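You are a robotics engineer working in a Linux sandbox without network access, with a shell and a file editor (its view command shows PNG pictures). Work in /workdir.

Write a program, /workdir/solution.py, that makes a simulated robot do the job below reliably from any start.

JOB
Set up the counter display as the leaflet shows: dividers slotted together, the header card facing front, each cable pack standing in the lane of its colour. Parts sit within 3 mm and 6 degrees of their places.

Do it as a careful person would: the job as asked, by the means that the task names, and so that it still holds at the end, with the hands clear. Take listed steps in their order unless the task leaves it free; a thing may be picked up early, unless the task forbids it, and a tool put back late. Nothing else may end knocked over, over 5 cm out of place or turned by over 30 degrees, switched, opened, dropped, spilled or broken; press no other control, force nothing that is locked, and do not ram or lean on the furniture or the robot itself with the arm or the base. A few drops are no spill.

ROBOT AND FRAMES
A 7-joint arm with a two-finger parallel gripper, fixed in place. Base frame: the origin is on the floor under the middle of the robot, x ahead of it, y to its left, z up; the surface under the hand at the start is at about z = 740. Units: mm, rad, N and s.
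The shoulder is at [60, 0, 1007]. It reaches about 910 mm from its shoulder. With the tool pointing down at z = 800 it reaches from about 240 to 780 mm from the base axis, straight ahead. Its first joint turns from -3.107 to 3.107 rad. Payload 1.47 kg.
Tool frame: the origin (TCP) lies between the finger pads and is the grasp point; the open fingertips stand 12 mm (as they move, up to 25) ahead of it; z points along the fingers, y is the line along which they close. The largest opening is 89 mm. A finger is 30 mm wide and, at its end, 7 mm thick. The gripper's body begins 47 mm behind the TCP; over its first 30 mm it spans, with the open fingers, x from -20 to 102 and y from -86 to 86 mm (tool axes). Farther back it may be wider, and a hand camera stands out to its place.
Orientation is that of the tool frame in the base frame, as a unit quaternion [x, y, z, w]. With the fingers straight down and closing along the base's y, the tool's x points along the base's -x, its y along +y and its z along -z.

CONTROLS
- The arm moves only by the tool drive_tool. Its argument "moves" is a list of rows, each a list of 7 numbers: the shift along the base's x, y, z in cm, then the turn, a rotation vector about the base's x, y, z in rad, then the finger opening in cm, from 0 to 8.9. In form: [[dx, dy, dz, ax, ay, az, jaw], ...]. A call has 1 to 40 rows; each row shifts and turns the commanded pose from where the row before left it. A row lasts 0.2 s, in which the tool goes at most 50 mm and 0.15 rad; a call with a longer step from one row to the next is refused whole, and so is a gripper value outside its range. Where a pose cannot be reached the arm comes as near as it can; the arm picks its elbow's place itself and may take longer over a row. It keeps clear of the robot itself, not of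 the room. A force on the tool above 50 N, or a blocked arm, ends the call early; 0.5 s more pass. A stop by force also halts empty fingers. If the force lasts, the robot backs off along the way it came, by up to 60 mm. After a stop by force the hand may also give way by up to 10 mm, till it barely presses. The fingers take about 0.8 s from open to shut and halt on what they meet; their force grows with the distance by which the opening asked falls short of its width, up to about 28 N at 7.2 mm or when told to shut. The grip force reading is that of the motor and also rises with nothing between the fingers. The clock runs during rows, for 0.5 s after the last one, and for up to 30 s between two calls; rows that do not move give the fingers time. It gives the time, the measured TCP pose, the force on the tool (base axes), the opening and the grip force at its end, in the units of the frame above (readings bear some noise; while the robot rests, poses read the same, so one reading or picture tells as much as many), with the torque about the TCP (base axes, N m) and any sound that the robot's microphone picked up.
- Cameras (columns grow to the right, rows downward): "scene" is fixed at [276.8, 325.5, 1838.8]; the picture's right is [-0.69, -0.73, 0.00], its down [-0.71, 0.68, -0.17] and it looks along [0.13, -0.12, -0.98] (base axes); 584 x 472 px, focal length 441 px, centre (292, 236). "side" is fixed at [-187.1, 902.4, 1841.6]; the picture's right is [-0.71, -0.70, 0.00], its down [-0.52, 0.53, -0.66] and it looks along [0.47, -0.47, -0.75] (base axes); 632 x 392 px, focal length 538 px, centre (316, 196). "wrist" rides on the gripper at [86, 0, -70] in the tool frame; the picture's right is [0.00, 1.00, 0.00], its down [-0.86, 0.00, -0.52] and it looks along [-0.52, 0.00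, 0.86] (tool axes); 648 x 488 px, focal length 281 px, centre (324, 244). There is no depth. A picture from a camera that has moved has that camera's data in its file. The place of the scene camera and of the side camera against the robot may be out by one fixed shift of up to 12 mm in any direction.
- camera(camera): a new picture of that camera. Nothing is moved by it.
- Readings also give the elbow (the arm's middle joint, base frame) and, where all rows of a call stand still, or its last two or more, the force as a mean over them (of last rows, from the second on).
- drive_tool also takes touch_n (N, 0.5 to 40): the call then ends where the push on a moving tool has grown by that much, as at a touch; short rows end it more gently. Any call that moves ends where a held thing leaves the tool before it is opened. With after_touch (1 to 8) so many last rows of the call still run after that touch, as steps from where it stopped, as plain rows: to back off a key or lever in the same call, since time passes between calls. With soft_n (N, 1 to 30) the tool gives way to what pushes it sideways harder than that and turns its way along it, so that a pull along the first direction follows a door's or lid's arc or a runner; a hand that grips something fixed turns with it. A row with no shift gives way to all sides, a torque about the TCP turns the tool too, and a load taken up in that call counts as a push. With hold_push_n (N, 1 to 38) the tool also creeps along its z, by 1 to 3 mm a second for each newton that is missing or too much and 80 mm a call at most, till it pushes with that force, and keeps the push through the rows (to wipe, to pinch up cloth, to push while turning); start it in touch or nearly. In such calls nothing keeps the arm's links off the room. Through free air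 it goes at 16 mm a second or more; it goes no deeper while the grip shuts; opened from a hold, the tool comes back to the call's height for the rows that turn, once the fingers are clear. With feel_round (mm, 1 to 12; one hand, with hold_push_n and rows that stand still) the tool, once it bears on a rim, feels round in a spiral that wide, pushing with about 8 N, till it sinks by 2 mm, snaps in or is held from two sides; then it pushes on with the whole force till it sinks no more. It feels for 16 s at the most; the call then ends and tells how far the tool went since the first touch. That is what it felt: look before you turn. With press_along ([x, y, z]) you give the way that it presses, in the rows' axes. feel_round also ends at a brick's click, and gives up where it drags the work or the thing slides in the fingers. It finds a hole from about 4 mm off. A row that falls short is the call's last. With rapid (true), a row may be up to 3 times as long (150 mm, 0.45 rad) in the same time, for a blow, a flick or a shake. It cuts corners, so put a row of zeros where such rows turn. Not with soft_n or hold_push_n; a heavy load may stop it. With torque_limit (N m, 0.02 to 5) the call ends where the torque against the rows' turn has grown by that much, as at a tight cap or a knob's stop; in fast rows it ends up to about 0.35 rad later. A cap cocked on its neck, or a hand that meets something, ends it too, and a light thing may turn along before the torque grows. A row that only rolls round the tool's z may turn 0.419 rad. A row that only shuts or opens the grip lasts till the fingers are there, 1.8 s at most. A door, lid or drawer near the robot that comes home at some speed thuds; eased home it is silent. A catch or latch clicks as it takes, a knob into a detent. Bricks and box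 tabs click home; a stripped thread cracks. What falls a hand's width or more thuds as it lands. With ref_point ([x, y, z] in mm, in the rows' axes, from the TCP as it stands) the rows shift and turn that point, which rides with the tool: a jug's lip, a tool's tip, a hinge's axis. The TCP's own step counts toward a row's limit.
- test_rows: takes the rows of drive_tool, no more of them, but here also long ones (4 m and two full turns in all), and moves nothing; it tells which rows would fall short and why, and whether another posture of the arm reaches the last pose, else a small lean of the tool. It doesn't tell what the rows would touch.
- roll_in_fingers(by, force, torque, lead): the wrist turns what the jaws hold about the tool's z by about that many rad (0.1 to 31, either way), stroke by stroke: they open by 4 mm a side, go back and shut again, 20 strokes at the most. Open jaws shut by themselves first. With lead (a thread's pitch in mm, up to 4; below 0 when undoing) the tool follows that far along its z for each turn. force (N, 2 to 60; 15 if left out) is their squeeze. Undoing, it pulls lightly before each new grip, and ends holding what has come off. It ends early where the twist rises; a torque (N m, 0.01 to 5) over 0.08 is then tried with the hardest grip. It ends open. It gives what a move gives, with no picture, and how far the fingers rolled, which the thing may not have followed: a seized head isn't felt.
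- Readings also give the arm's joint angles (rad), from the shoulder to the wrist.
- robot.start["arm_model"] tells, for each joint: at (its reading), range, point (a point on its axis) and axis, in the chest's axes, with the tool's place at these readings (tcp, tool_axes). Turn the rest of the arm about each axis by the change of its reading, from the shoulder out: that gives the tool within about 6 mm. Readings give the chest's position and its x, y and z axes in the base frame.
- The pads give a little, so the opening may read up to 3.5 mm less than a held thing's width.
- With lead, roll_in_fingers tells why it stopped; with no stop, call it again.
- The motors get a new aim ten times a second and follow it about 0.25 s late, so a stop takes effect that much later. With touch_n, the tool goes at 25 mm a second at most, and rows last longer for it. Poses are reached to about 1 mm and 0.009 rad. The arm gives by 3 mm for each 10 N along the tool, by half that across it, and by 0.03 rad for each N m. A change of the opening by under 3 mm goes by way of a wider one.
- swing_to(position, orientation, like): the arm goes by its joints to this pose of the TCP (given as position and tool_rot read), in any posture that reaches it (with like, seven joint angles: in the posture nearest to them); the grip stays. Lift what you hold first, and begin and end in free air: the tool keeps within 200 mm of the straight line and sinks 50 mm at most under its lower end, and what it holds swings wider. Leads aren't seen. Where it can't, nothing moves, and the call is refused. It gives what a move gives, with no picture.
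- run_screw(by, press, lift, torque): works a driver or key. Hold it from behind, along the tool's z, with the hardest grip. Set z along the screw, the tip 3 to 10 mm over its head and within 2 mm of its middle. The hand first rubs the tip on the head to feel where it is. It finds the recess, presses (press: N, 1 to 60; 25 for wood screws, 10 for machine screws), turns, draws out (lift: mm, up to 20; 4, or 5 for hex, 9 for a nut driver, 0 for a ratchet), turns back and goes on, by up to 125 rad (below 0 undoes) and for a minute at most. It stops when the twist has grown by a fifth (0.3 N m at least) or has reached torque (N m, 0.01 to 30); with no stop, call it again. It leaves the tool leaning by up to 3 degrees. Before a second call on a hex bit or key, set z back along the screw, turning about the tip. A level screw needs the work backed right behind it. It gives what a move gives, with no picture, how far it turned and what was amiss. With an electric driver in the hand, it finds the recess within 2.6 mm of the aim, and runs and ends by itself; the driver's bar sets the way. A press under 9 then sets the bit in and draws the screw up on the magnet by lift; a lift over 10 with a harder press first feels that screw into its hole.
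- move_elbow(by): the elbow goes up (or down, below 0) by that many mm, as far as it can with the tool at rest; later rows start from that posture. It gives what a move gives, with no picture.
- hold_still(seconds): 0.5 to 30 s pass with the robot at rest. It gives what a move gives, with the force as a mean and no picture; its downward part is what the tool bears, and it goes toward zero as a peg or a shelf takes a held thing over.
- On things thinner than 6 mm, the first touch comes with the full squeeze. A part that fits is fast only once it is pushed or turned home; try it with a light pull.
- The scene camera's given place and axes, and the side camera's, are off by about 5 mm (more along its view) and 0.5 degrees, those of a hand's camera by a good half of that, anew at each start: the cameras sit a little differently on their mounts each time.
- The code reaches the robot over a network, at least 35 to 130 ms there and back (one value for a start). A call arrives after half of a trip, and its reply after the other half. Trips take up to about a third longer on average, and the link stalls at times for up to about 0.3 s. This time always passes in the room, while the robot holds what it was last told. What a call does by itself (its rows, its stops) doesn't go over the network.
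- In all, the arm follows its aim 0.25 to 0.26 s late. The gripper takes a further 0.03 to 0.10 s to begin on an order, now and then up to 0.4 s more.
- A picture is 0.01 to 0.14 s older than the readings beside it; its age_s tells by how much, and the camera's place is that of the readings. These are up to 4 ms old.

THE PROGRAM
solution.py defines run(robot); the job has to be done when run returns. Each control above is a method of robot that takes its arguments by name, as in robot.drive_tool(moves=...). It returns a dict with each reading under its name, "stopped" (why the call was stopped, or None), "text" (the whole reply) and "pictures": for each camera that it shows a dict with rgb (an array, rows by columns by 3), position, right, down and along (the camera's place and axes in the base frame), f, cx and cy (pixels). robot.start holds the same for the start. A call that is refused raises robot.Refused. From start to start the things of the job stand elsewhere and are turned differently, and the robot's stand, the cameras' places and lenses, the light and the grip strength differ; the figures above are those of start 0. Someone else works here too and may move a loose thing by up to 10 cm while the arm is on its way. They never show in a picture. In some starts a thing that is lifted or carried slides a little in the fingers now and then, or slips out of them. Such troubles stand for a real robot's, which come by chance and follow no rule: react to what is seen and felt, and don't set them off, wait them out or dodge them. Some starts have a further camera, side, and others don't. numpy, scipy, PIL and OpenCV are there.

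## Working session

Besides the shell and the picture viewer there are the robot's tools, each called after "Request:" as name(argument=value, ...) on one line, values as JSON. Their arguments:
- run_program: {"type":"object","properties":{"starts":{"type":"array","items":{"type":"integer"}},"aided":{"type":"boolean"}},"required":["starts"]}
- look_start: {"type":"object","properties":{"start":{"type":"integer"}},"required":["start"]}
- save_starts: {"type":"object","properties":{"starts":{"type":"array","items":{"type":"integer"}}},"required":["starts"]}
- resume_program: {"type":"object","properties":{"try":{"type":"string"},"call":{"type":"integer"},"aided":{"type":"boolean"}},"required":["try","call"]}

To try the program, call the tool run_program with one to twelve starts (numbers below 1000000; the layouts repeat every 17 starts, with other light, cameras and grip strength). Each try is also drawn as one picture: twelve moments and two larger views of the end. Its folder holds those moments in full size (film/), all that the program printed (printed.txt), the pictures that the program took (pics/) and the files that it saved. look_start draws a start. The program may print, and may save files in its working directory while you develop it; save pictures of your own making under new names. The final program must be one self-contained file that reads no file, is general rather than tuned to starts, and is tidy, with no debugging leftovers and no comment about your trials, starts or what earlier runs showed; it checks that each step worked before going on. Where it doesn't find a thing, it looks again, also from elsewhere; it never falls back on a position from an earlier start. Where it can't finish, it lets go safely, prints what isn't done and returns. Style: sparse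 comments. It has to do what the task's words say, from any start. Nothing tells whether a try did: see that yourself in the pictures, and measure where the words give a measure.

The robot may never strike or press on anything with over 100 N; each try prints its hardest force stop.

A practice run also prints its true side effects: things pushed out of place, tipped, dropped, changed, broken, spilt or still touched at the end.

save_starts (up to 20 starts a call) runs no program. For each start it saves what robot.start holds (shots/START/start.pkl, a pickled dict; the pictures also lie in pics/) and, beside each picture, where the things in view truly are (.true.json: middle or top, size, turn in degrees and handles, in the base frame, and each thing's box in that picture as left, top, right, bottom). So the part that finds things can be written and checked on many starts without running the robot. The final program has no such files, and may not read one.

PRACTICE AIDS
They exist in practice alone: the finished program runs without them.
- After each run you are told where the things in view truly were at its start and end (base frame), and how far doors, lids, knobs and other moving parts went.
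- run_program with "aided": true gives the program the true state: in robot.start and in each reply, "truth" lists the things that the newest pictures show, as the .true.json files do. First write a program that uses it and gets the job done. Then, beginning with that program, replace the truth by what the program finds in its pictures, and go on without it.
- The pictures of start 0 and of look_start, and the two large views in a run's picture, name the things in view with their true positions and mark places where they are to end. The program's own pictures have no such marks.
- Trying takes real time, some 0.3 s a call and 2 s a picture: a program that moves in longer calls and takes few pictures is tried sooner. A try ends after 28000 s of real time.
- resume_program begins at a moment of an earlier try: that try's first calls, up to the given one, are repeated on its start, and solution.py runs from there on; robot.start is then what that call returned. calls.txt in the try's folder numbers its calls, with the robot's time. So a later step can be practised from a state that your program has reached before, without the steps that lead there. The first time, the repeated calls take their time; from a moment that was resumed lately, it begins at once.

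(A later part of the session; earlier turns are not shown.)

Request:
run_program(starts=[282,283,284,285,286,287,288,289,290,291,292,293])

```text
start 282: the program ran to its end; ended at 961 s after 594 calls; force stops 0; side effects: none; picture: runs/037_start282/film.png
truly, at the start (base frame, mm): display stand middle [310.0, 370.0, 769.0], turned -145.0 degrees; long divider middle [127.0, 665.0, 770.0], turned -45.0 degrees; short divider middle [50.0, 672.0, 770.0], turned -45.0 degrees; short divider middle [134.0, 587.0, 770.0], turned -45.0 degrees; short divider middle [163.0, 700.0, 770.0], turned -45.0 degrees; header card middle [586.0, 303.0, 831.0], turned -45.0 degrees; red cable pack middle [500.0, 279.0, 791.0], turned -43.0 degrees; red cable pack middle [420.0, 73.0, 791.0], turned -73.0 degrees; yellow cable pack middle [355.0, 227.0, 791.0], turned -74.0 degrees; yellow cable pack middle [575.0, 111.0, 791.0], turned -54.0 degrees; blue cable pack middle [542.0, 31.0, 791.0], turned -139.0 degrees; blue cable pack middle [410.0, 284.0, 791.0], turned -28.0 degrees; orange cable pack middle [550.0, 196.0, 791.0], turned -96.0 degrees; orange cable pack middle [437.0, 191.0, 791.0], turned -38.0 degrees
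truly, at the end (base frame, mm): display stand middle [311.0, 370.0, 769.0], turned -144.0 degrees; long divider middle [309.0, 373.0, 770.0], turned -144.0 degrees; short divider middle [358.0, 408.0, 770.0], turned -55.0 degrees; short divider middle [309.0, 373.0, 770.0], turned -55.0 degrees; short divider middle [259.0, 338.0, 770.0], turned -54.0 degrees; header card middle [336.0, 334.0, 831.0], turned -144.0 degrees; red cable pack middle [394.0, 407.0, 795.0], turned -144.0 degrees; red cable pack middle [369.0, 444.0, 795.0], turned 36.0 degrees; yellow cable pack middle [320.0, 409.0, 795.0], turned -145.0 degrees; yellow cable pack middle [346.0, 373.0, 795.0], turned -144.0 degrees; blue cable pack middle [296.0, 338.0, 795.0], turned -145.0 degrees; blue cable pack middle [271.0, 374.0, 795.0], turned -145.0 degrees; orange cable pack middle [247.0, 303.0, 795.0], turned -144.0 degrees; orange cable pack middle [223.0, 338.0, 795.0], turned -146.0 degrees; leaflet middle [411.0, 706.0, 873.0], turned -57.0 degrees
The display is set up.

start 283: the program ran to its end; ended at 895 s after 525 calls; force stops 0; side effects: none; picture: runs/037_start283/film.png
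truly, at the start (base frame, mm): display stand middle [542.0, 288.0, 769.0], turned -118.0 degrees; long divider middle [610.0, 580.0, 770.0], turned -90.0 degrees; short divider middle [560.0, 640.0, 770.0], turned -90.0 degrees; short divider middle [560.0, 520.0, 770.0], turned -90.0 degrees; short divider middle [660.0, 580.0, 770.0], turned -90.0 degrees; header card middle [679.0, 0.0, 831.0], turned -90.0 degrees; red cable pack middle [554.0, 36.0, 791.0], turned -101.0 degrees; red cable pack middle [483.0, -54.0, 791.0], turned -83.0 degrees; yellow cable pack middle [472.0, 103.0, 791.0], turned -77.0 degrees; yellow cable pack middle [554.0, -108.0, 791.0], turned -96.0 degrees; blue cable pack middle [456.0, -122.0, 791.0], turned -73.0 degrees; blue cable pack middle [558.0, 99.0, 791.0], turned 6.0 degrees; orange cable pack middle [620.0, 39.0, 791.0], turned -85.0 degrees; orange cable pack middle [497.0, 21.0, 791.0], turned -76.0 degrees
truly, at the end (base frame, mm): display stand middle [544.0, 286.0, 769.0], turned -118.0 degrees; long divider middle [541.0, 288.0, 770.0], turned -118.0 degrees; short divider middle [541.0, 288.0, 770.0], turned 152.0 degrees; short divider middle [513.0, 236.0, 770.0], turned 152.0 degrees; short divider middle [569.0, 341.0, 770.0], turned 152.0 degrees; header card middle [583.0, 266.0, 831.0], turned -118.0 degrees; red cable pack middle [564.0, 379.0, 795.0], turned 63.0 degrees; red cable pack middle [603.0, 357.0, 795.0], turned -118.0 degrees; yellow cable pack middle [535.0, 325.0, 795.0], turned 62.0 degrees; yellow cable pack middle [574.0, 306.0, 795.0], turned 62.0 degrees; blue cable pack middle [506.0, 274.0, 795.0], turned -118.0 degrees; blue cable pack middle [546.0, 252.0, 795.0], turned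 -118.0 degrees; orange cable pack middle [517.0, 199.0, 795.0], turned 62.0 degrees; orange cable pack middle [478.0, 219.0, 795.0], turned 62.0 degrees
The display is set up.

start 284: the program ran to its end; ended at 841 s after 522 calls; force stops 0; side effects: none; picture: runs/037_start284/film.png
truly, at the start (base frame, mm): display stand middle [219.0, 534.0, 769.0], turned -143.0 degrees; long divider middle [127.0, 735.0, 770.0], turned -45.0 degrees; short divider middle [50.0, 742.0, 770.0], turned -45.0 degrees; short divider middle [134.0, 658.0, 770.0], turned -45.0 degrees; short divider middle [163.0, 771.0, 770.0], turned -45.0 degrees; header card middle [586.0, 374.0, 831.0], turned -45.0 degrees; red cable pack middle [330.0, 272.0, 791.0], turned -24.0 degrees; red cable pack middle [432.0, 275.0, 791.0], turned -40.0 degrees; yellow cable pack middle [353.0, 424.0, 791.0], turned -23.0 degrees; yellow cable pack middle [546.0, 118.0, 791.0], turned -47.0 degrees; blue cable pack middle [455.0, 119.0, 791.0], turned -31.0 degrees; blue cable pack middle [417.0, 357.0, 791.0], turned -28.0 degrees; orange cable pack middle [539.0, 254.0, 791.0], turned -18.0 degrees; orange cable pack middle [365.0, 194.0, 791.0], turned -50.0 degrees
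truly, at the end (base frame, mm): display stand middle [221.0, 533.0, 769.0], turned -142.0 degrees; long divider middle [219.0, 536.0, 770.0], turned -143.0 degrees; short divider middle [266.0, 572.0, 770.0], turned -52.0 degrees; short divider middle [171.0, 499.0, 770.0], turned -52.0 degrees; short divider middle [219.0, 536.0, 770.0], turned -52.0 degrees; header card middle [248.0, 498.0, 831.0], turned -142.0 degrees; red cable pack middle [303.0, 574.0, 795.0], turned -143.0 degrees; red cable pack middle [276.0, 609.0, 795.0], turned 37.0 degrees; yellow cable pack middle [230.0, 572.0, 795.0], turned 37.0 degrees; yellow cable pack middle [256.0, 537.0, 795.0], turned -143.0 degrees; blue cable pack middle [207.0, 500.0, 795.0], turned -143.0 degrees; blue cable pack middle [181.0, 536.0, 795.0], turned -142.0 degrees; orange cable pack middle [160.0, 464.0, 795.0], turned -142.0 degrees; orange cable pack middle [135.0, 499.0, 795.0], turned 38.0 degrees; leaflet middle [425.0, 791.0, 873.0], turned -32.0 degrees
The display is set up.

start 285: the program ran to its end; ended at 809 s after 464 calls; force stops 0; side effects: none; picture: runs/037_start285/film.png
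truly, at the start (base frame, mm): display stand middle [432.0, 202.0, 769.0], turned 68.0 degrees; long divider middle [510.0, 480.0, 770.0], turned -90.0 degrees; short divider middle [460.0, 540.0, 770.0], turned -90.0 degrees; short divider middle [460.0, 420.0, 770.0], turned -90.0 degrees; short divider middle [560.0, 480.0, 770.0], turned -90.0 degrees; header card middle [579.0, -100.0, 831.0], turned -90.0 degrees; red cable pack middle [433.0, -97.0, 791.0], turned -110.0 degrees; red cable pack middle [344.0, -124.0, 791.0], turned -97.0 degrees; yellow cable pack middle [385.0, 1.0, 791.0], turned -89.0 degrees; yellow cable pack middle [504.0, -265.0, 791.0], turned -59.0 degrees; blue cable pack middle [327.0, -224.0, 791.0], turned -50.0 degrees; blue cable pack middle [445.0, 10.0, 791.0], turned 21.0 degrees; orange cable pack middle [518.0, -126.0, 791.0], turned -95.0 degrees; orange cable pack middle [290.0, -53.0, 791.0], turned -75.0 degrees
truly, at the end (base frame, mm): display stand middle [432.0, 203.0, 769.0], turned 69.0 degrees; long divider middle [436.0, 202.0, 770.0], turned -111.0 degrees; short divider middle [414.0, 146.0, 770.0], turned 159.0 degrees; short divider middle [436.0, 202.0, 770.0], turned 159.0 degrees; short divider middle [457.0, 258.0, 770.0], turned 159.0 degrees; header card middle [391.0, 219.0, 831.0], turned 69.0 degrees; red cable pack middle [383.0, 127.0, 795.0], turned -111.0 degrees; red cable pack middle [425.0, 111.0, 795.0], turned -111.0 degrees; yellow cable pack middle [445.0, 165.0, 795.0], turned -111.0 degrees; yellow cable pack middle [405.0, 182.0, 795.0], turned 69.0 degrees; blue cable pack middle [427.0, 237.0, 795.0], turned 69.0 degrees; blue cable pack middle [468.0, 221.0, 795.0], turned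 -111.0 degrees; orange cable pack middle [448.0, 293.0, 795.0], turned -111.0 degrees; orange cable pack middle [489.0, 278.0, 795.0], turned -111.0 degrees
The display is set up.

start 286: the program ran to its end; ended at 797 s after 460 calls; force stops 0; side effects: none; picture: runs/037_start286/film.png
truly, at the start (base frame, mm): display stand middle [485.0, 250.0, 769.0], turned -86.0 degrees; long divider middle [510.0, 530.0, 770.0], turned -90.0 degrees; short divider middle [460.0, 590.0, 770.0], turned -90.0 degrees; short divider middle [460.0, 470.0, 770.0], turned -90.0 degrees; short divider middle [560.0, 530.0, 770.0], turned -90.0 degrees; header card middle [579.0, -50.0, 831.0], turned -90.0 degrees; red cable pack middle [527.0, 15.0, 791.0], turned -101.0 degrees; red cable pack middle [380.0, -75.0, 791.0], turned -75.0 degrees; yellow cable pack middle [335.0, 42.0, 791.0], turned -121.0 degrees; yellow cable pack middle [404.0, -187.0, 791.0], turned -58.0 degrees; blue cable pack middle [293.0, -158.0, 791.0], turned -56.0 degrees; blue cable pack middle [443.0, 67.0, 791.0], turned -161.0 degrees; orange cable pack middle [451.0, -95.0, 791.0], turned -93.0 degrees; orange cable pack middle [316.0, -30.0, 791.0], turned -87.0 degrees
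truly, at the end (base frame, mm): display stand middle [486.0, 251.0, 769.0], turned -87.0 degrees; long divider middle [482.0, 251.0, 770.0], turned -87.0 degrees; short divider middle [486.0, 191.0, 770.0], turned -176.0 degrees; short divider middle [482.0, 250.0, 770.0], turned -176.0 degrees; short divider middle [478.0, 310.0, 770.0], turned -177.0 degrees; header card middle [530.0, 253.0, 831.0], turned -87.0 degrees; red cable pack middle [455.0, 340.0, 795.0], turned 93.0 degrees; red cable pack middle [498.0, 342.0, 795.0], turned 92.0 degrees; yellow cable pack middle [458.0, 279.0, 795.0], turned 93.0 degrees; yellow cable pack middle [502.0, 281.0, 795.0], turned -87.0 degrees; blue cable pack middle [461.0, 219.0, 795.0], turned 93.0 degrees; blue cable pack middle [506.0, 221.0, 795.0], turned -87.0 degrees; orange cable pack middle [466.0, 160.0, 795.0], turned 93.0 degrees; orange cable pack middle [508.0, 162.0, 795.0], turned 93.0 degrees
The display is set up.

start 287: the program ran to its end; ended at 840 s after 490 calls; force stops 0; side effects: none; picture: runs/037_start287/film.png
truly, at the start (base frame, mm): display stand middle [275.0, 475.0, 769.0], turned -75.0 degrees; long divider middle [127.0, 735.0, 770.0], turned -45.0 degrees; short divider middle [50.0, 742.0, 770.0], turned -45.0 degrees; short divider middle [134.0, 658.0, 770.0], turned -45.0 degrees; short divider middle [163.0, 771.0, 770.0], turned -45.0 degrees; header card middle [586.0, 374.0, 831.0], turned -45.0 degrees; red cable pack middle [467.0, 267.0, 791.0], turned -36.0 degrees; red cable pack middle [430.0, 159.0, 791.0], turned -36.0 degrees; yellow cable pack middle [371.0, 299.0, 791.0], turned -39.0 degrees; yellow cable pack middle [554.0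, 242.0, 791.0], turned -102.0 degrees; blue cable pack middle [533.0, 85.0, 791.0], turned -62.0 degrees; blue cable pack middle [400.0, 354.0, 791.0], turned -44.0 degrees; orange cable pack middle [507.0, 358.0, 791.0], turned 140.0 degrees; orange cable pack middle [359.0, 190.0, 791.0], turned -49.0 degrees
truly, at the end (base frame, mm): display stand middle [277.0, 476.0, 769.0], turned -75.0 degrees; long divider middle [273.0, 476.0, 770.0], turned -75.0 degrees; short divider middle [273.0, 475.0, 770.0], turned -165.0 degrees; short divider middle [289.0, 417.0, 770.0], turned -165.0 degrees; short divider middle [256.0, 533.0, 770.0], turned -165.0 degrees; header card middle [320.0, 488.0, 831.0], turned -75.0 degrees; red cable pack middle [227.0, 557.0, 795.0], turned -75.0 degrees; red cable pack middle [270.0, 568.0, 795.0], turned -75.0 degrees; yellow cable pack middle [242.0, 498.0, 795.0], turned 104.0 degrees; yellow cable pack middle [286.0, 509.0, 795.0], turned -75.0 degrees; blue cable pack middle [300.0, 451.0, 795.0], turned -75.0 degrees; blue cable pack middle [262.0, 441.0, 795.0], turned 105.0 degrees; orange cable pack middle [274.0, 382.0, 795.0], turned -75.0 degrees; orange cable pack middle [317.0, 394.0, 795.0], turned -75.0 degrees; leaflet middle [432.0, 793.0, 873.0], turned -52.0 degrees
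The display is set up.

start 288: the program ran to its end; ended at 892 s after 521 calls; force stops 0; side effects: none; picture: runs/037_start288/film.png
truly, at the start (base frame, mm): display stand middle [321.0, 513.0, 769.0], turned -56.0 degrees; long divider middle [127.0, 735.0, 770.0], turned -45.0 degrees; short divider middle [50.0, 742.0, 770.0], turned -45.0 degrees; short divider middle [134.0, 658.0, 770.0], turned -45.0 degrees; short divider middle [163.0, 771.0, 770.0], turned -45.0 degrees; header card middle [586.0, 374.0, 831.0], turned -45.0 degrees; red cable pack middle [541.0, 316.0, 791.0], turned -43.0 degrees; red cable pack middle [406.0, 254.0, 791.0], turned 162.0 degrees; yellow cable pack middle [279.0, 288.0, 791.0], turned -58.0 degrees; yellow cable pack middle [573.0, 176.0, 791.0], turned -49.0 degrees; blue cable pack middle [520.0, 108.0, 791.0], turned -34.0 degrees; blue cable pack middle [425.0, 359.0, 791.0], turned -158.0 degrees; orange cable pack middle [608.0, 264.0, 791.0], turned 89.0 degrees; orange cable pack middle [334.0, 212.0, 791.0], turned -51.0 degrees; leaflet middle [378.0, 735.0, 873.0], turned -46.0 degrees
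truly, at the end (base frame, mm): display stand middle [324.0, 514.0, 769.0], turned -57.0 degrees; long divider middle [320.0, 511.0, 770.0], turned -57.0 degrees; short divider middle [320.0, 511.0, 770.0], turned -146.0 degrees; short divider middle [354.0, 461.0, 770.0], turned -147.0 degrees; short divider middle [287.0, 561.0, 770.0], turned -146.0 degrees; header card middle [361.0, 538.0, 831.0], turned -57.0 degrees; red cable pack middle [252.0, 574.0, 795.0], turned 123.0 degrees; red cable pack middle [289.0, 599.0, 795.0], turned 123.0 degrees; yellow cable pack middle [285.0, 524.0, 795.0], turned -57.0 degrees; yellow cable pack middle [322.0, 549.0, 795.0], turned -56.0 degrees; blue cable pack middle [318.0, 474.0, 795.0], turned -57.0 degrees; blue cable pack middle [356.0, 498.0, 795.0], turned 123.0 degrees; orange cable pack middle [389.0, 448.0, 795.0], turned 123.0 degrees; orange cable pack middle [351.0, 424.0, 795.0], turned 123.0 degrees; leaflet middle [378.0, 735.0, 873.0], turned -46.0 degrees
The display is set up.

start 289: the program ran to its end; ended at 888 s after 508 calls; force stops 0; side effects: none; picture: runs/037_start289/film.png
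truly, at the start (base frame, mm): display stand middle [491.0, 271.0, 769.0], turned -85.0 degrees; long divider middle [510.0, 580.0, 770.0], turned -90.0 degrees; short divider middle [460.0, 640.0, 770.0], turned -90.0 degrees; short divider middle [460.0, 520.0, 770.0], turned -90.0 degrees; short divider middle [560.0, 580.0, 770.0], turned -90.0 degrees; header card middle [579.0, 0.0, 831.0], turned -90.0 degrees; red cable pack middle [317.0, 21.0, 791.0], turned -164.0 degrees; red cable pack middle [353.0, -83.0, 791.0], turned -96.0 degrees; yellow cable pack middle [404.0, 91.0, 791.0], turned -85.0 degrees; yellow cable pack middle [511.0, -160.0, 791.0], turned -63.0 degrees; blue cable pack middle [429.0, -54.0, 791.0], turned -71.0 degrees; blue cable pack middle [330.0, 174.0, 791.0], turned -80.0 degrees; orange cable pack middle [511.0, 29.0, 791.0], turned -105.0 degrees; orange cable pack middle [283.0, 94.0, 791.0], turned -98.0 degrees
truly, at the end (base frame, mm): display stand middle [494.0, 271.0, 769.0], turned -84.0 degrees; long divider middle [490.0, 270.0, 770.0], turned -84.0 degrees; short divider middle [491.0, 271.0, 770.0], turned -174.0 degrees; short divider middle [496.0, 211.0, 770.0], turned -174.0 degrees; short divider middle [484.0, 330.0, 770.0], turned -174.0 degrees; header card middle [538.0, 276.0, 831.0], turned -84.0 degrees; red cable pack middle [460.0, 358.0, 795.0], turned 97.0 degrees; red cable pack middle [504.0, 363.0, 795.0], turned 96.0 degrees; yellow cable pack middle [465.0, 298.0, 795.0], turned -84.0 degrees; yellow cable pack middle [509.0, 303.0, 795.0], turned -84.0 degrees; blue cable pack middle [514.0, 243.0, 795.0], turned -85.0 degrees; blue cable pack middle [472.0, 239.0, 795.0], turned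 95.0 degrees; orange cable pack middle [520.0, 182.0, 795.0], turned -84.0 degrees; orange cable pack middle [477.0, 179.0, 795.0], turned 95.0 degrees
The display is set up.

start 290: the program ran to its end; ended at 1026 s after 601 calls; force stops 0; side effects: none; picture: runs/037_start290/film.png
truly, at the start (base frame, mm): display stand middle [416.0, 181.0, 769.0], turned -112.0 degrees; long divider middle [510.0, 480.0, 770.0], turned -90.0 degrees; short divider middle [460.0, 540.0, 770.0], turned -90.0 degrees; short divider middle [460.0, 420.0, 770.0], turned -90.0 degrees; short divider middle [560.0, 480.0, 770.0], turned -90.0 degrees; header card middle [579.0, -100.0, 831.0], turned -90.0 degrees; red cable pack middle [499.0, -78.0, 791.0], turned -85.0 degrees; red cable pack middle [345.0, -191.0, 791.0], turned -87.0 degrees; yellow cable pack middle [384.0, -15.0, 791.0], turned -63.0 degrees; yellow cable pack middle [397.0, -254.0, 791.0], turned -93.0 degrees; blue cable pack middle [290.0, -105.0, 791.0], turned -98.0 degrees; blue cable pack middle [481.0, -2.0, 791.0], turned -75.0 degrees; orange cable pack middle [505.0, -146.0, 791.0], turned -130.0 degrees; orange cable pack middle [292.0, -34.0, 791.0], turned -95.0 degrees
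truly, at the end (base frame, mm): display stand middle [418.0, 179.0, 769.0], turned -112.0 degrees; long divider middle [414.0, 181.0, 770.0], turned -112.0 degrees; short divider middle [391.0, 125.0, 770.0], turned 158.0 degrees; short divider middle [414.0, 181.0, 770.0], turned 158.0 degrees; short divider middle [437.0, 237.0, 770.0], turned 158.0 degrees; header card middle [459.0, 162.0, 831.0], turned -112.0 degrees; red cable pack middle [427.0, 273.0, 795.0], turned -112.0 degrees; red cable pack middle [469.0, 256.0, 795.0], turned -112.0 degrees; yellow cable pack middle [406.0, 216.0, 795.0], turned -112.0 degrees; yellow cable pack middle [446.0, 201.0, 795.0], turned -113.0 degrees; blue cable pack middle [383.0, 163.0, 795.0], turned 68.0 degrees; blue cable pack middle [423.0, 144.0, 795.0], turned -112.0 degrees; orange cable pack middle [400.0, 90.0, 795.0], turned -112.0 degrees; orange cable pack middle [359.0, 106.0, 795.0], turned 68.0 degrees
Trying again: the part slipped out.
Trying again: the part slipped out.
The display is set up.

start 291: the program ran to its end; ended at 921 s after 533 calls; force stops 0; side effects: none; picture: runs/037_start291/film.png
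truly, at the start (base frame, mm): display stand middle [444.0, 258.0, 769.0], turned -97.0 degrees; long divider middle [510.0, 530.0, 770.0], turned -90.0 degrees; short divider middle [460.0, 590.0, 770.0], turned -90.0 degrees; short divider middle [460.0, 470.0, 770.0], turned -90.0 degrees; short divider middle [560.0, 530.0, 770.0], turned -90.0 degrees; header card middle [579.0, -50.0, 831.0], turned -90.0 degrees; red cable pack middle [447.0, -12.0, 791.0], turned -97.0 degrees; red cable pack middle [364.0, -17.0, 791.0], turned -44.0 degrees; yellow cable pack middle [406.0, 59.0, 791.0], turned -79.0 degrees; yellow cable pack middle [467.0, -122.0, 791.0], turned -75.0 degrees; blue cable pack middle [307.0, -187.0, 791.0], turned -51.0 degrees; blue cable pack middle [483.0, 88.0, 791.0], turned -86.0 degrees; orange cable pack middle [505.0, -30.0, 791.0], turned -89.0 degrees; orange cable pack middle [294.0, -32.0, 791.0], turned -72.0 degrees
truly, at the end (base frame, mm): display stand middle [446.0, 259.0, 769.0], turned -97.0 degrees; long divider middle [442.0, 259.0, 770.0], turned -97.0 degrees; short divider middle [435.0, 199.0, 770.0], turned 173.0 degrees; short divider middle [442.0, 260.0, 770.0], turned 173.0 degrees; short divider middle [449.0, 318.0, 770.0], turned 173.0 degrees; header card middle [491.0, 253.0, 831.0], turned -97.0 degrees; red cable pack middle [432.0, 351.0, 795.0], turned 83.0 degrees; red cable pack middle [475.0, 347.0, 795.0], turned 84.0 degrees; yellow cable pack middle [424.0, 292.0, 795.0], turned 83.0 degrees; yellow cable pack middle [467.0, 286.0, 795.0], turned -97.0 degrees; blue cable pack middle [461.0, 226.0, 795.0], turned -96.0 degrees; blue cable pack middle [416.0, 233.0, 795.0], turned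 83.0 degrees; orange cable pack middle [452.0, 166.0, 795.0], turned 83.0 degrees; orange cable pack middle [409.0, 173.0, 795.0], turned 84.0 degrees
Trying again: the part slipped out.
The display is set up.

start 292: the program ran to its end; ended at 885 s after 534 calls; force stops 0; side effects: none; picture: runs/037_start292/film.png
truly, at the start (base frame, mm): display stand middle [220.0, 467.0, 769.0], turned -47.0 degrees; long divider middle [57.0, 735.0, 770.0], turned -45.0 degrees; short divider middle [-21.0, 742.0, 770.0], turned -45.0 degrees; short divider middle [64.0, 658.0, 770.0], turned -45.0 degrees; short divider middle [92.0, 771.0, 770.0], turned -45.0 degrees; header card middle [515.0, 374.0, 831.0], turned -45.0 degrees; red cable pack middle [389.0, 274.0, 791.0], turned -42.0 degrees; red cable pack middle [317.0, 184.0, 791.0], turned -54.0 degrees; yellow cable pack middle [224.0, 290.0, 791.0], turned -50.0 degrees; yellow cable pack middle [458.0, 121.0, 791.0], turned -47.0 degrees; blue cable pack middle [399.0, 67.0, 791.0], turned -27.0 degrees; blue cable pack middle [396.0, 401.0, 791.0], turned -56.0 degrees; orange cable pack middle [467.0, 255.0, 791.0], turned -58.0 degrees; orange cable pack middle [343.0, 235.0, 791.0], turned -56.0 degrees
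truly, at the end (base frame, mm): display stand middle [222.0, 469.0, 769.0], turned -47.0 degrees; long divider middle [220.0, 466.0, 770.0], turned -47.0 degrees; short divider middle [219.0, 465.0, 770.0], turned -138.0 degrees; short divider middle [261.0, 422.0, 770.0], turned -137.0 degrees; short divider middle [179.0, 509.0, 770.0], turned -137.0 degrees; header card middle [255.0, 499.0, 831.0], turned -47.0 degrees; red cable pack middle [142.0, 516.0, 795.0], turned 133.0 degrees; red cable pack middle [175.0, 546.0, 795.0], turned 132.0 degrees; yellow cable pack middle [182.0, 473.0, 795.0], turned -48.0 degrees; yellow cable pack middle [215.0, 503.0, 795.0], turned -47.0 degrees; blue cable pack middle [256.0, 459.0, 795.0], turned -47.0 degrees; blue cable pack middle [225.0, 428.0, 795.0], turned 133.0 degrees; orange cable pack middle [296.0, 414.0, 795.0], turned 132.0 degrees; orange cable pack middle [265.0, 383.0, 795.0], turned 132.0 degrees
The display is set up.

start 293: the program ran to its end; ended at 916 s after 565 calls; force stops 0; side effects: none; picture: runs/037_start293/film.png
truly, at the start (base frame, mm): display stand middle [308.0, 522.0, 769.0], turned -151.0 degrees; long divider middle [127.0, 735.0, 770.0], turned -45.0 degrees; short divider middle [50.0, 742.0, 770.0], turned -45.0 degrees; short divider middle [134.0, 658.0, 770.0], turned -45.0 degrees; short divider middle [163.0, 771.0, 770.0], turned -45.0 degrees; header card middle [586.0, 374.0, 831.0], turned -45.0 degrees; red cable pack middle [425.0, 342.0, 791.0], turned 52.0 degrees; red cable pack middle [431.0, 168.0, 791.0], turned -47.0 degrees; yellow cable pack middle [369.0, 294.0, 791.0], turned -4.0 degrees; yellow cable pack middle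 [581.0, 162.0, 791.0], turned -12.0 degrees; blue cable pack middle [489.0, 80.0, 791.0], turned 103.0 degrees; blue cable pack middle [454.0, 432.0, 791.0], turned 170.0 degrees; orange cable pack middle [550.0, 287.0, 791.0], turned -57.0 degrees; orange cable pack middle [301.0, 231.0, 791.0], turned -41.0 degrees
truly, at the end (base frame, mm): display stand middle [309.0, 521.0, 769.0], turned -151.0 degrees; long divider middle [308.0, 525.0, 770.0], turned -151.0 degrees; short divider middle [308.0, 525.0, 770.0], turned -61.0 degrees; short divider middle [255.0, 497.0, 770.0], turned -61.0 degrees; short divider middle [360.0, 554.0, 770.0], turned -62.0 degrees; header card middle [331.0, 482.0, 831.0], turned -151.0 degrees; red cable pack middle [396.0, 549.0, 795.0], turned 29.0 degrees; red cable pack middle [375.0, 588.0, 795.0], turned 29.0 degrees; yellow cable pack middle [323.0, 558.0, 795.0], turned -151.0 degrees; yellow cable pack middle [344.0, 521.0, 795.0], turned -151.0 degrees; blue cable pack middle [271.0, 530.0, 795.0], turned -152.0 degrees; blue cable pack middle [292.0, 491.0, 795.0], turned 29.0 degrees; orange cable pack middle [240.0, 462.0, 795.0], turned 29.0 degrees; orange cable pack middle [217.0, 501.0, 795.0], turned 28.0 degrees; leaflet middle [490.0, 823.0, 873.0], turned -54.0 degrees
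The display is set up.
```

```bash
cd /workdir && cat > dev/e037.txt <<'EOF'
282 311 370 -144 309 373 -144 358 408 -55 309 373 -55 259 338 -54 336 334 -144 394 407 -144 369 444 36 320 409 -145 346 373 -144 296 338 -145 271 374 -145 247 303 -144 223 338 -146
283 544 286 -118 541 288 -118 541 288 152 513 236 152 569 341 152 583 266 -118 564 379 63 603 357 -118 535 325 62 574 306 62 506 274 -118 546 252 -118 517 199 62 478 219 62
284 221 533 -142 219 536 -143 266 572 -52 171 499 -52 219 536 -52 248 498 -142 303 574 -143 276 609 37 230 572 37 256 537 -143 207 500 -143 181 536 -142 160 464 -142 135 499 38
285 432 203 69 436 202 -111 414 146 159 436 202 159 457 258 159 391 219 69 383 127 -111 425 111 -111 445 165 -111 405 182 69 427 237 69 468 221 -111 448 293 -111 489 278 -111
286 486 251 -87 482 251 -87 486 191 -176 482 250 -176 478 310 -177 530 253 -87 455 340 93 498 342 92 458 279 93 502 281 -87 461 219 93 506 221 -87 466 160 93 508 162 93
287 277 476 -75 273 476 -75 273 475 -165 289 417 -165 256 533 -165 320 488 -75 227 557 -75 270 568 -75 242 498 104 286 509 -75 300 451 -75 262 441 105 274 382 -75 317 394 -75
288 324 514 -57 320 511 -57 320 511 -146 354 461 -147 287 561 -146 361 538 -57 252 574 123 289 599 123 285 524 -57 322 549 -56 318 474 -57 356 498 123 389 448 123 351 424 123
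289 494 271 -84 490 270 -84 491 271 -174 496 211 -174 484 330 -174 538 276 -84 460 358 97 504 363 96 465 298 -84 509 303 -84 514 243 -85 472 239 95 520 182 -84 477 179 95
290 418 179 -112 414 181 -112 391 125 158 414 181 158 437 237 158 459 162 -112 427 273 -112 469 256 -112 406 216 -112 446 201 -113 383 163 68 423 144 -112 400 90 -112 359 106 68
291 446 259 -97 442 259 -97 435 199 173 442 260 173 449 318 173 491 253 -97 432 351 83 475 347 84 424 292 83 467 286 -97 461 226 -96 416 233 83 452 166 83 409 173 84
292 222 469 -47 220 466 -47 219 465 -138 261 422 -137 179 509 -137 255 499 -47 142 516 133 175 546 132 182 473 -48 215 503 -47 256 459 -47 225 428 133 296 414 132 265 383 132
293 309 521 -151 308 525 -151 308 525 -61 255 497 -61 360 554 -62 331 482 -151 396 549 29 375 588 29 323 558 -151 344 521 -151 271 530 -152 292 491 29 240 462 29 217 501 28
EOF
python dev/endscore.py < dev/e037.txt; cp -r dev dev_037; cp solution.py dev_037/solution_037.py
```

```text
282 plates 0.8 packs [0.8 0.6 0.5 0.4 1.  0.6 1.2 0.8] raw max 1.8 yaw 1.6 card 0.0 distinct True
283 plates 0.8 packs [1.  0.5 0.5 1.6 2.2 0.5 0.9 1. ] raw max 2.5 yaw 1.1 card 0.0 distinct True
284 plates 0.7 packs [0.5 0.7 1.1 0.2 1.4 1.1 1.  1.2] raw max 1.5 yaw 0.7 card 0.0 distinct True
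285 plates 0.5 packs [1.2 1.4 1.2 0.5 1.1 1.2 0.8 0.2] raw max 1.7 yaw 0.1 card 0.0 distinct True
286 plates 0.7 packs [1.  0.7 0.2 0.7 0.7 0.9 1.  1.1] raw max 1.3 yaw 1.3 card 0.0 distinct True
287 plates 0.9 packs [1.1 0.3 1.7 0.9 2.2 2.5 1.5 0.9] raw max 2.5 yaw 1.3 card 0.0 distinct True
288 plates 0.7 packs [0.6 0.5 0.5 0.5 0.5 0.9 0.8 0.5] raw max 1.8 yaw 0.6 card 0.0 distinct True
289 plates 0.9 packs [0.8 1.2 0.3 0.3 1.1 0.8 1.7 0.4] raw max 1.9 yaw 1.2 card 0.0 distinct True
290 plates 0.6 packs [1.  0.5 1.3 0.8 1.7 0.8 0.8 0.5] raw max 2.1 yaw 0.7 card 0.0 distinct True
291 plates 0.9 packs [0.8 1.2 0.5 0.7 0.9 1.2 1.5 0.7] raw max 1.7 yaw 1.0 card 0.0 distinct True
292 plates 1.0 packs [0.5 1.1 1.  0.3 0.1 1.3 1.6 2.1] raw max 2.5 yaw 1.1 card 0.0 distinct True
293 plates 0.9 packs [1.  1.  0.7 1.  0.4 0.3 0.9 1. ] raw max 1.6 yaw 0.8 card 0.0 distinct True
```

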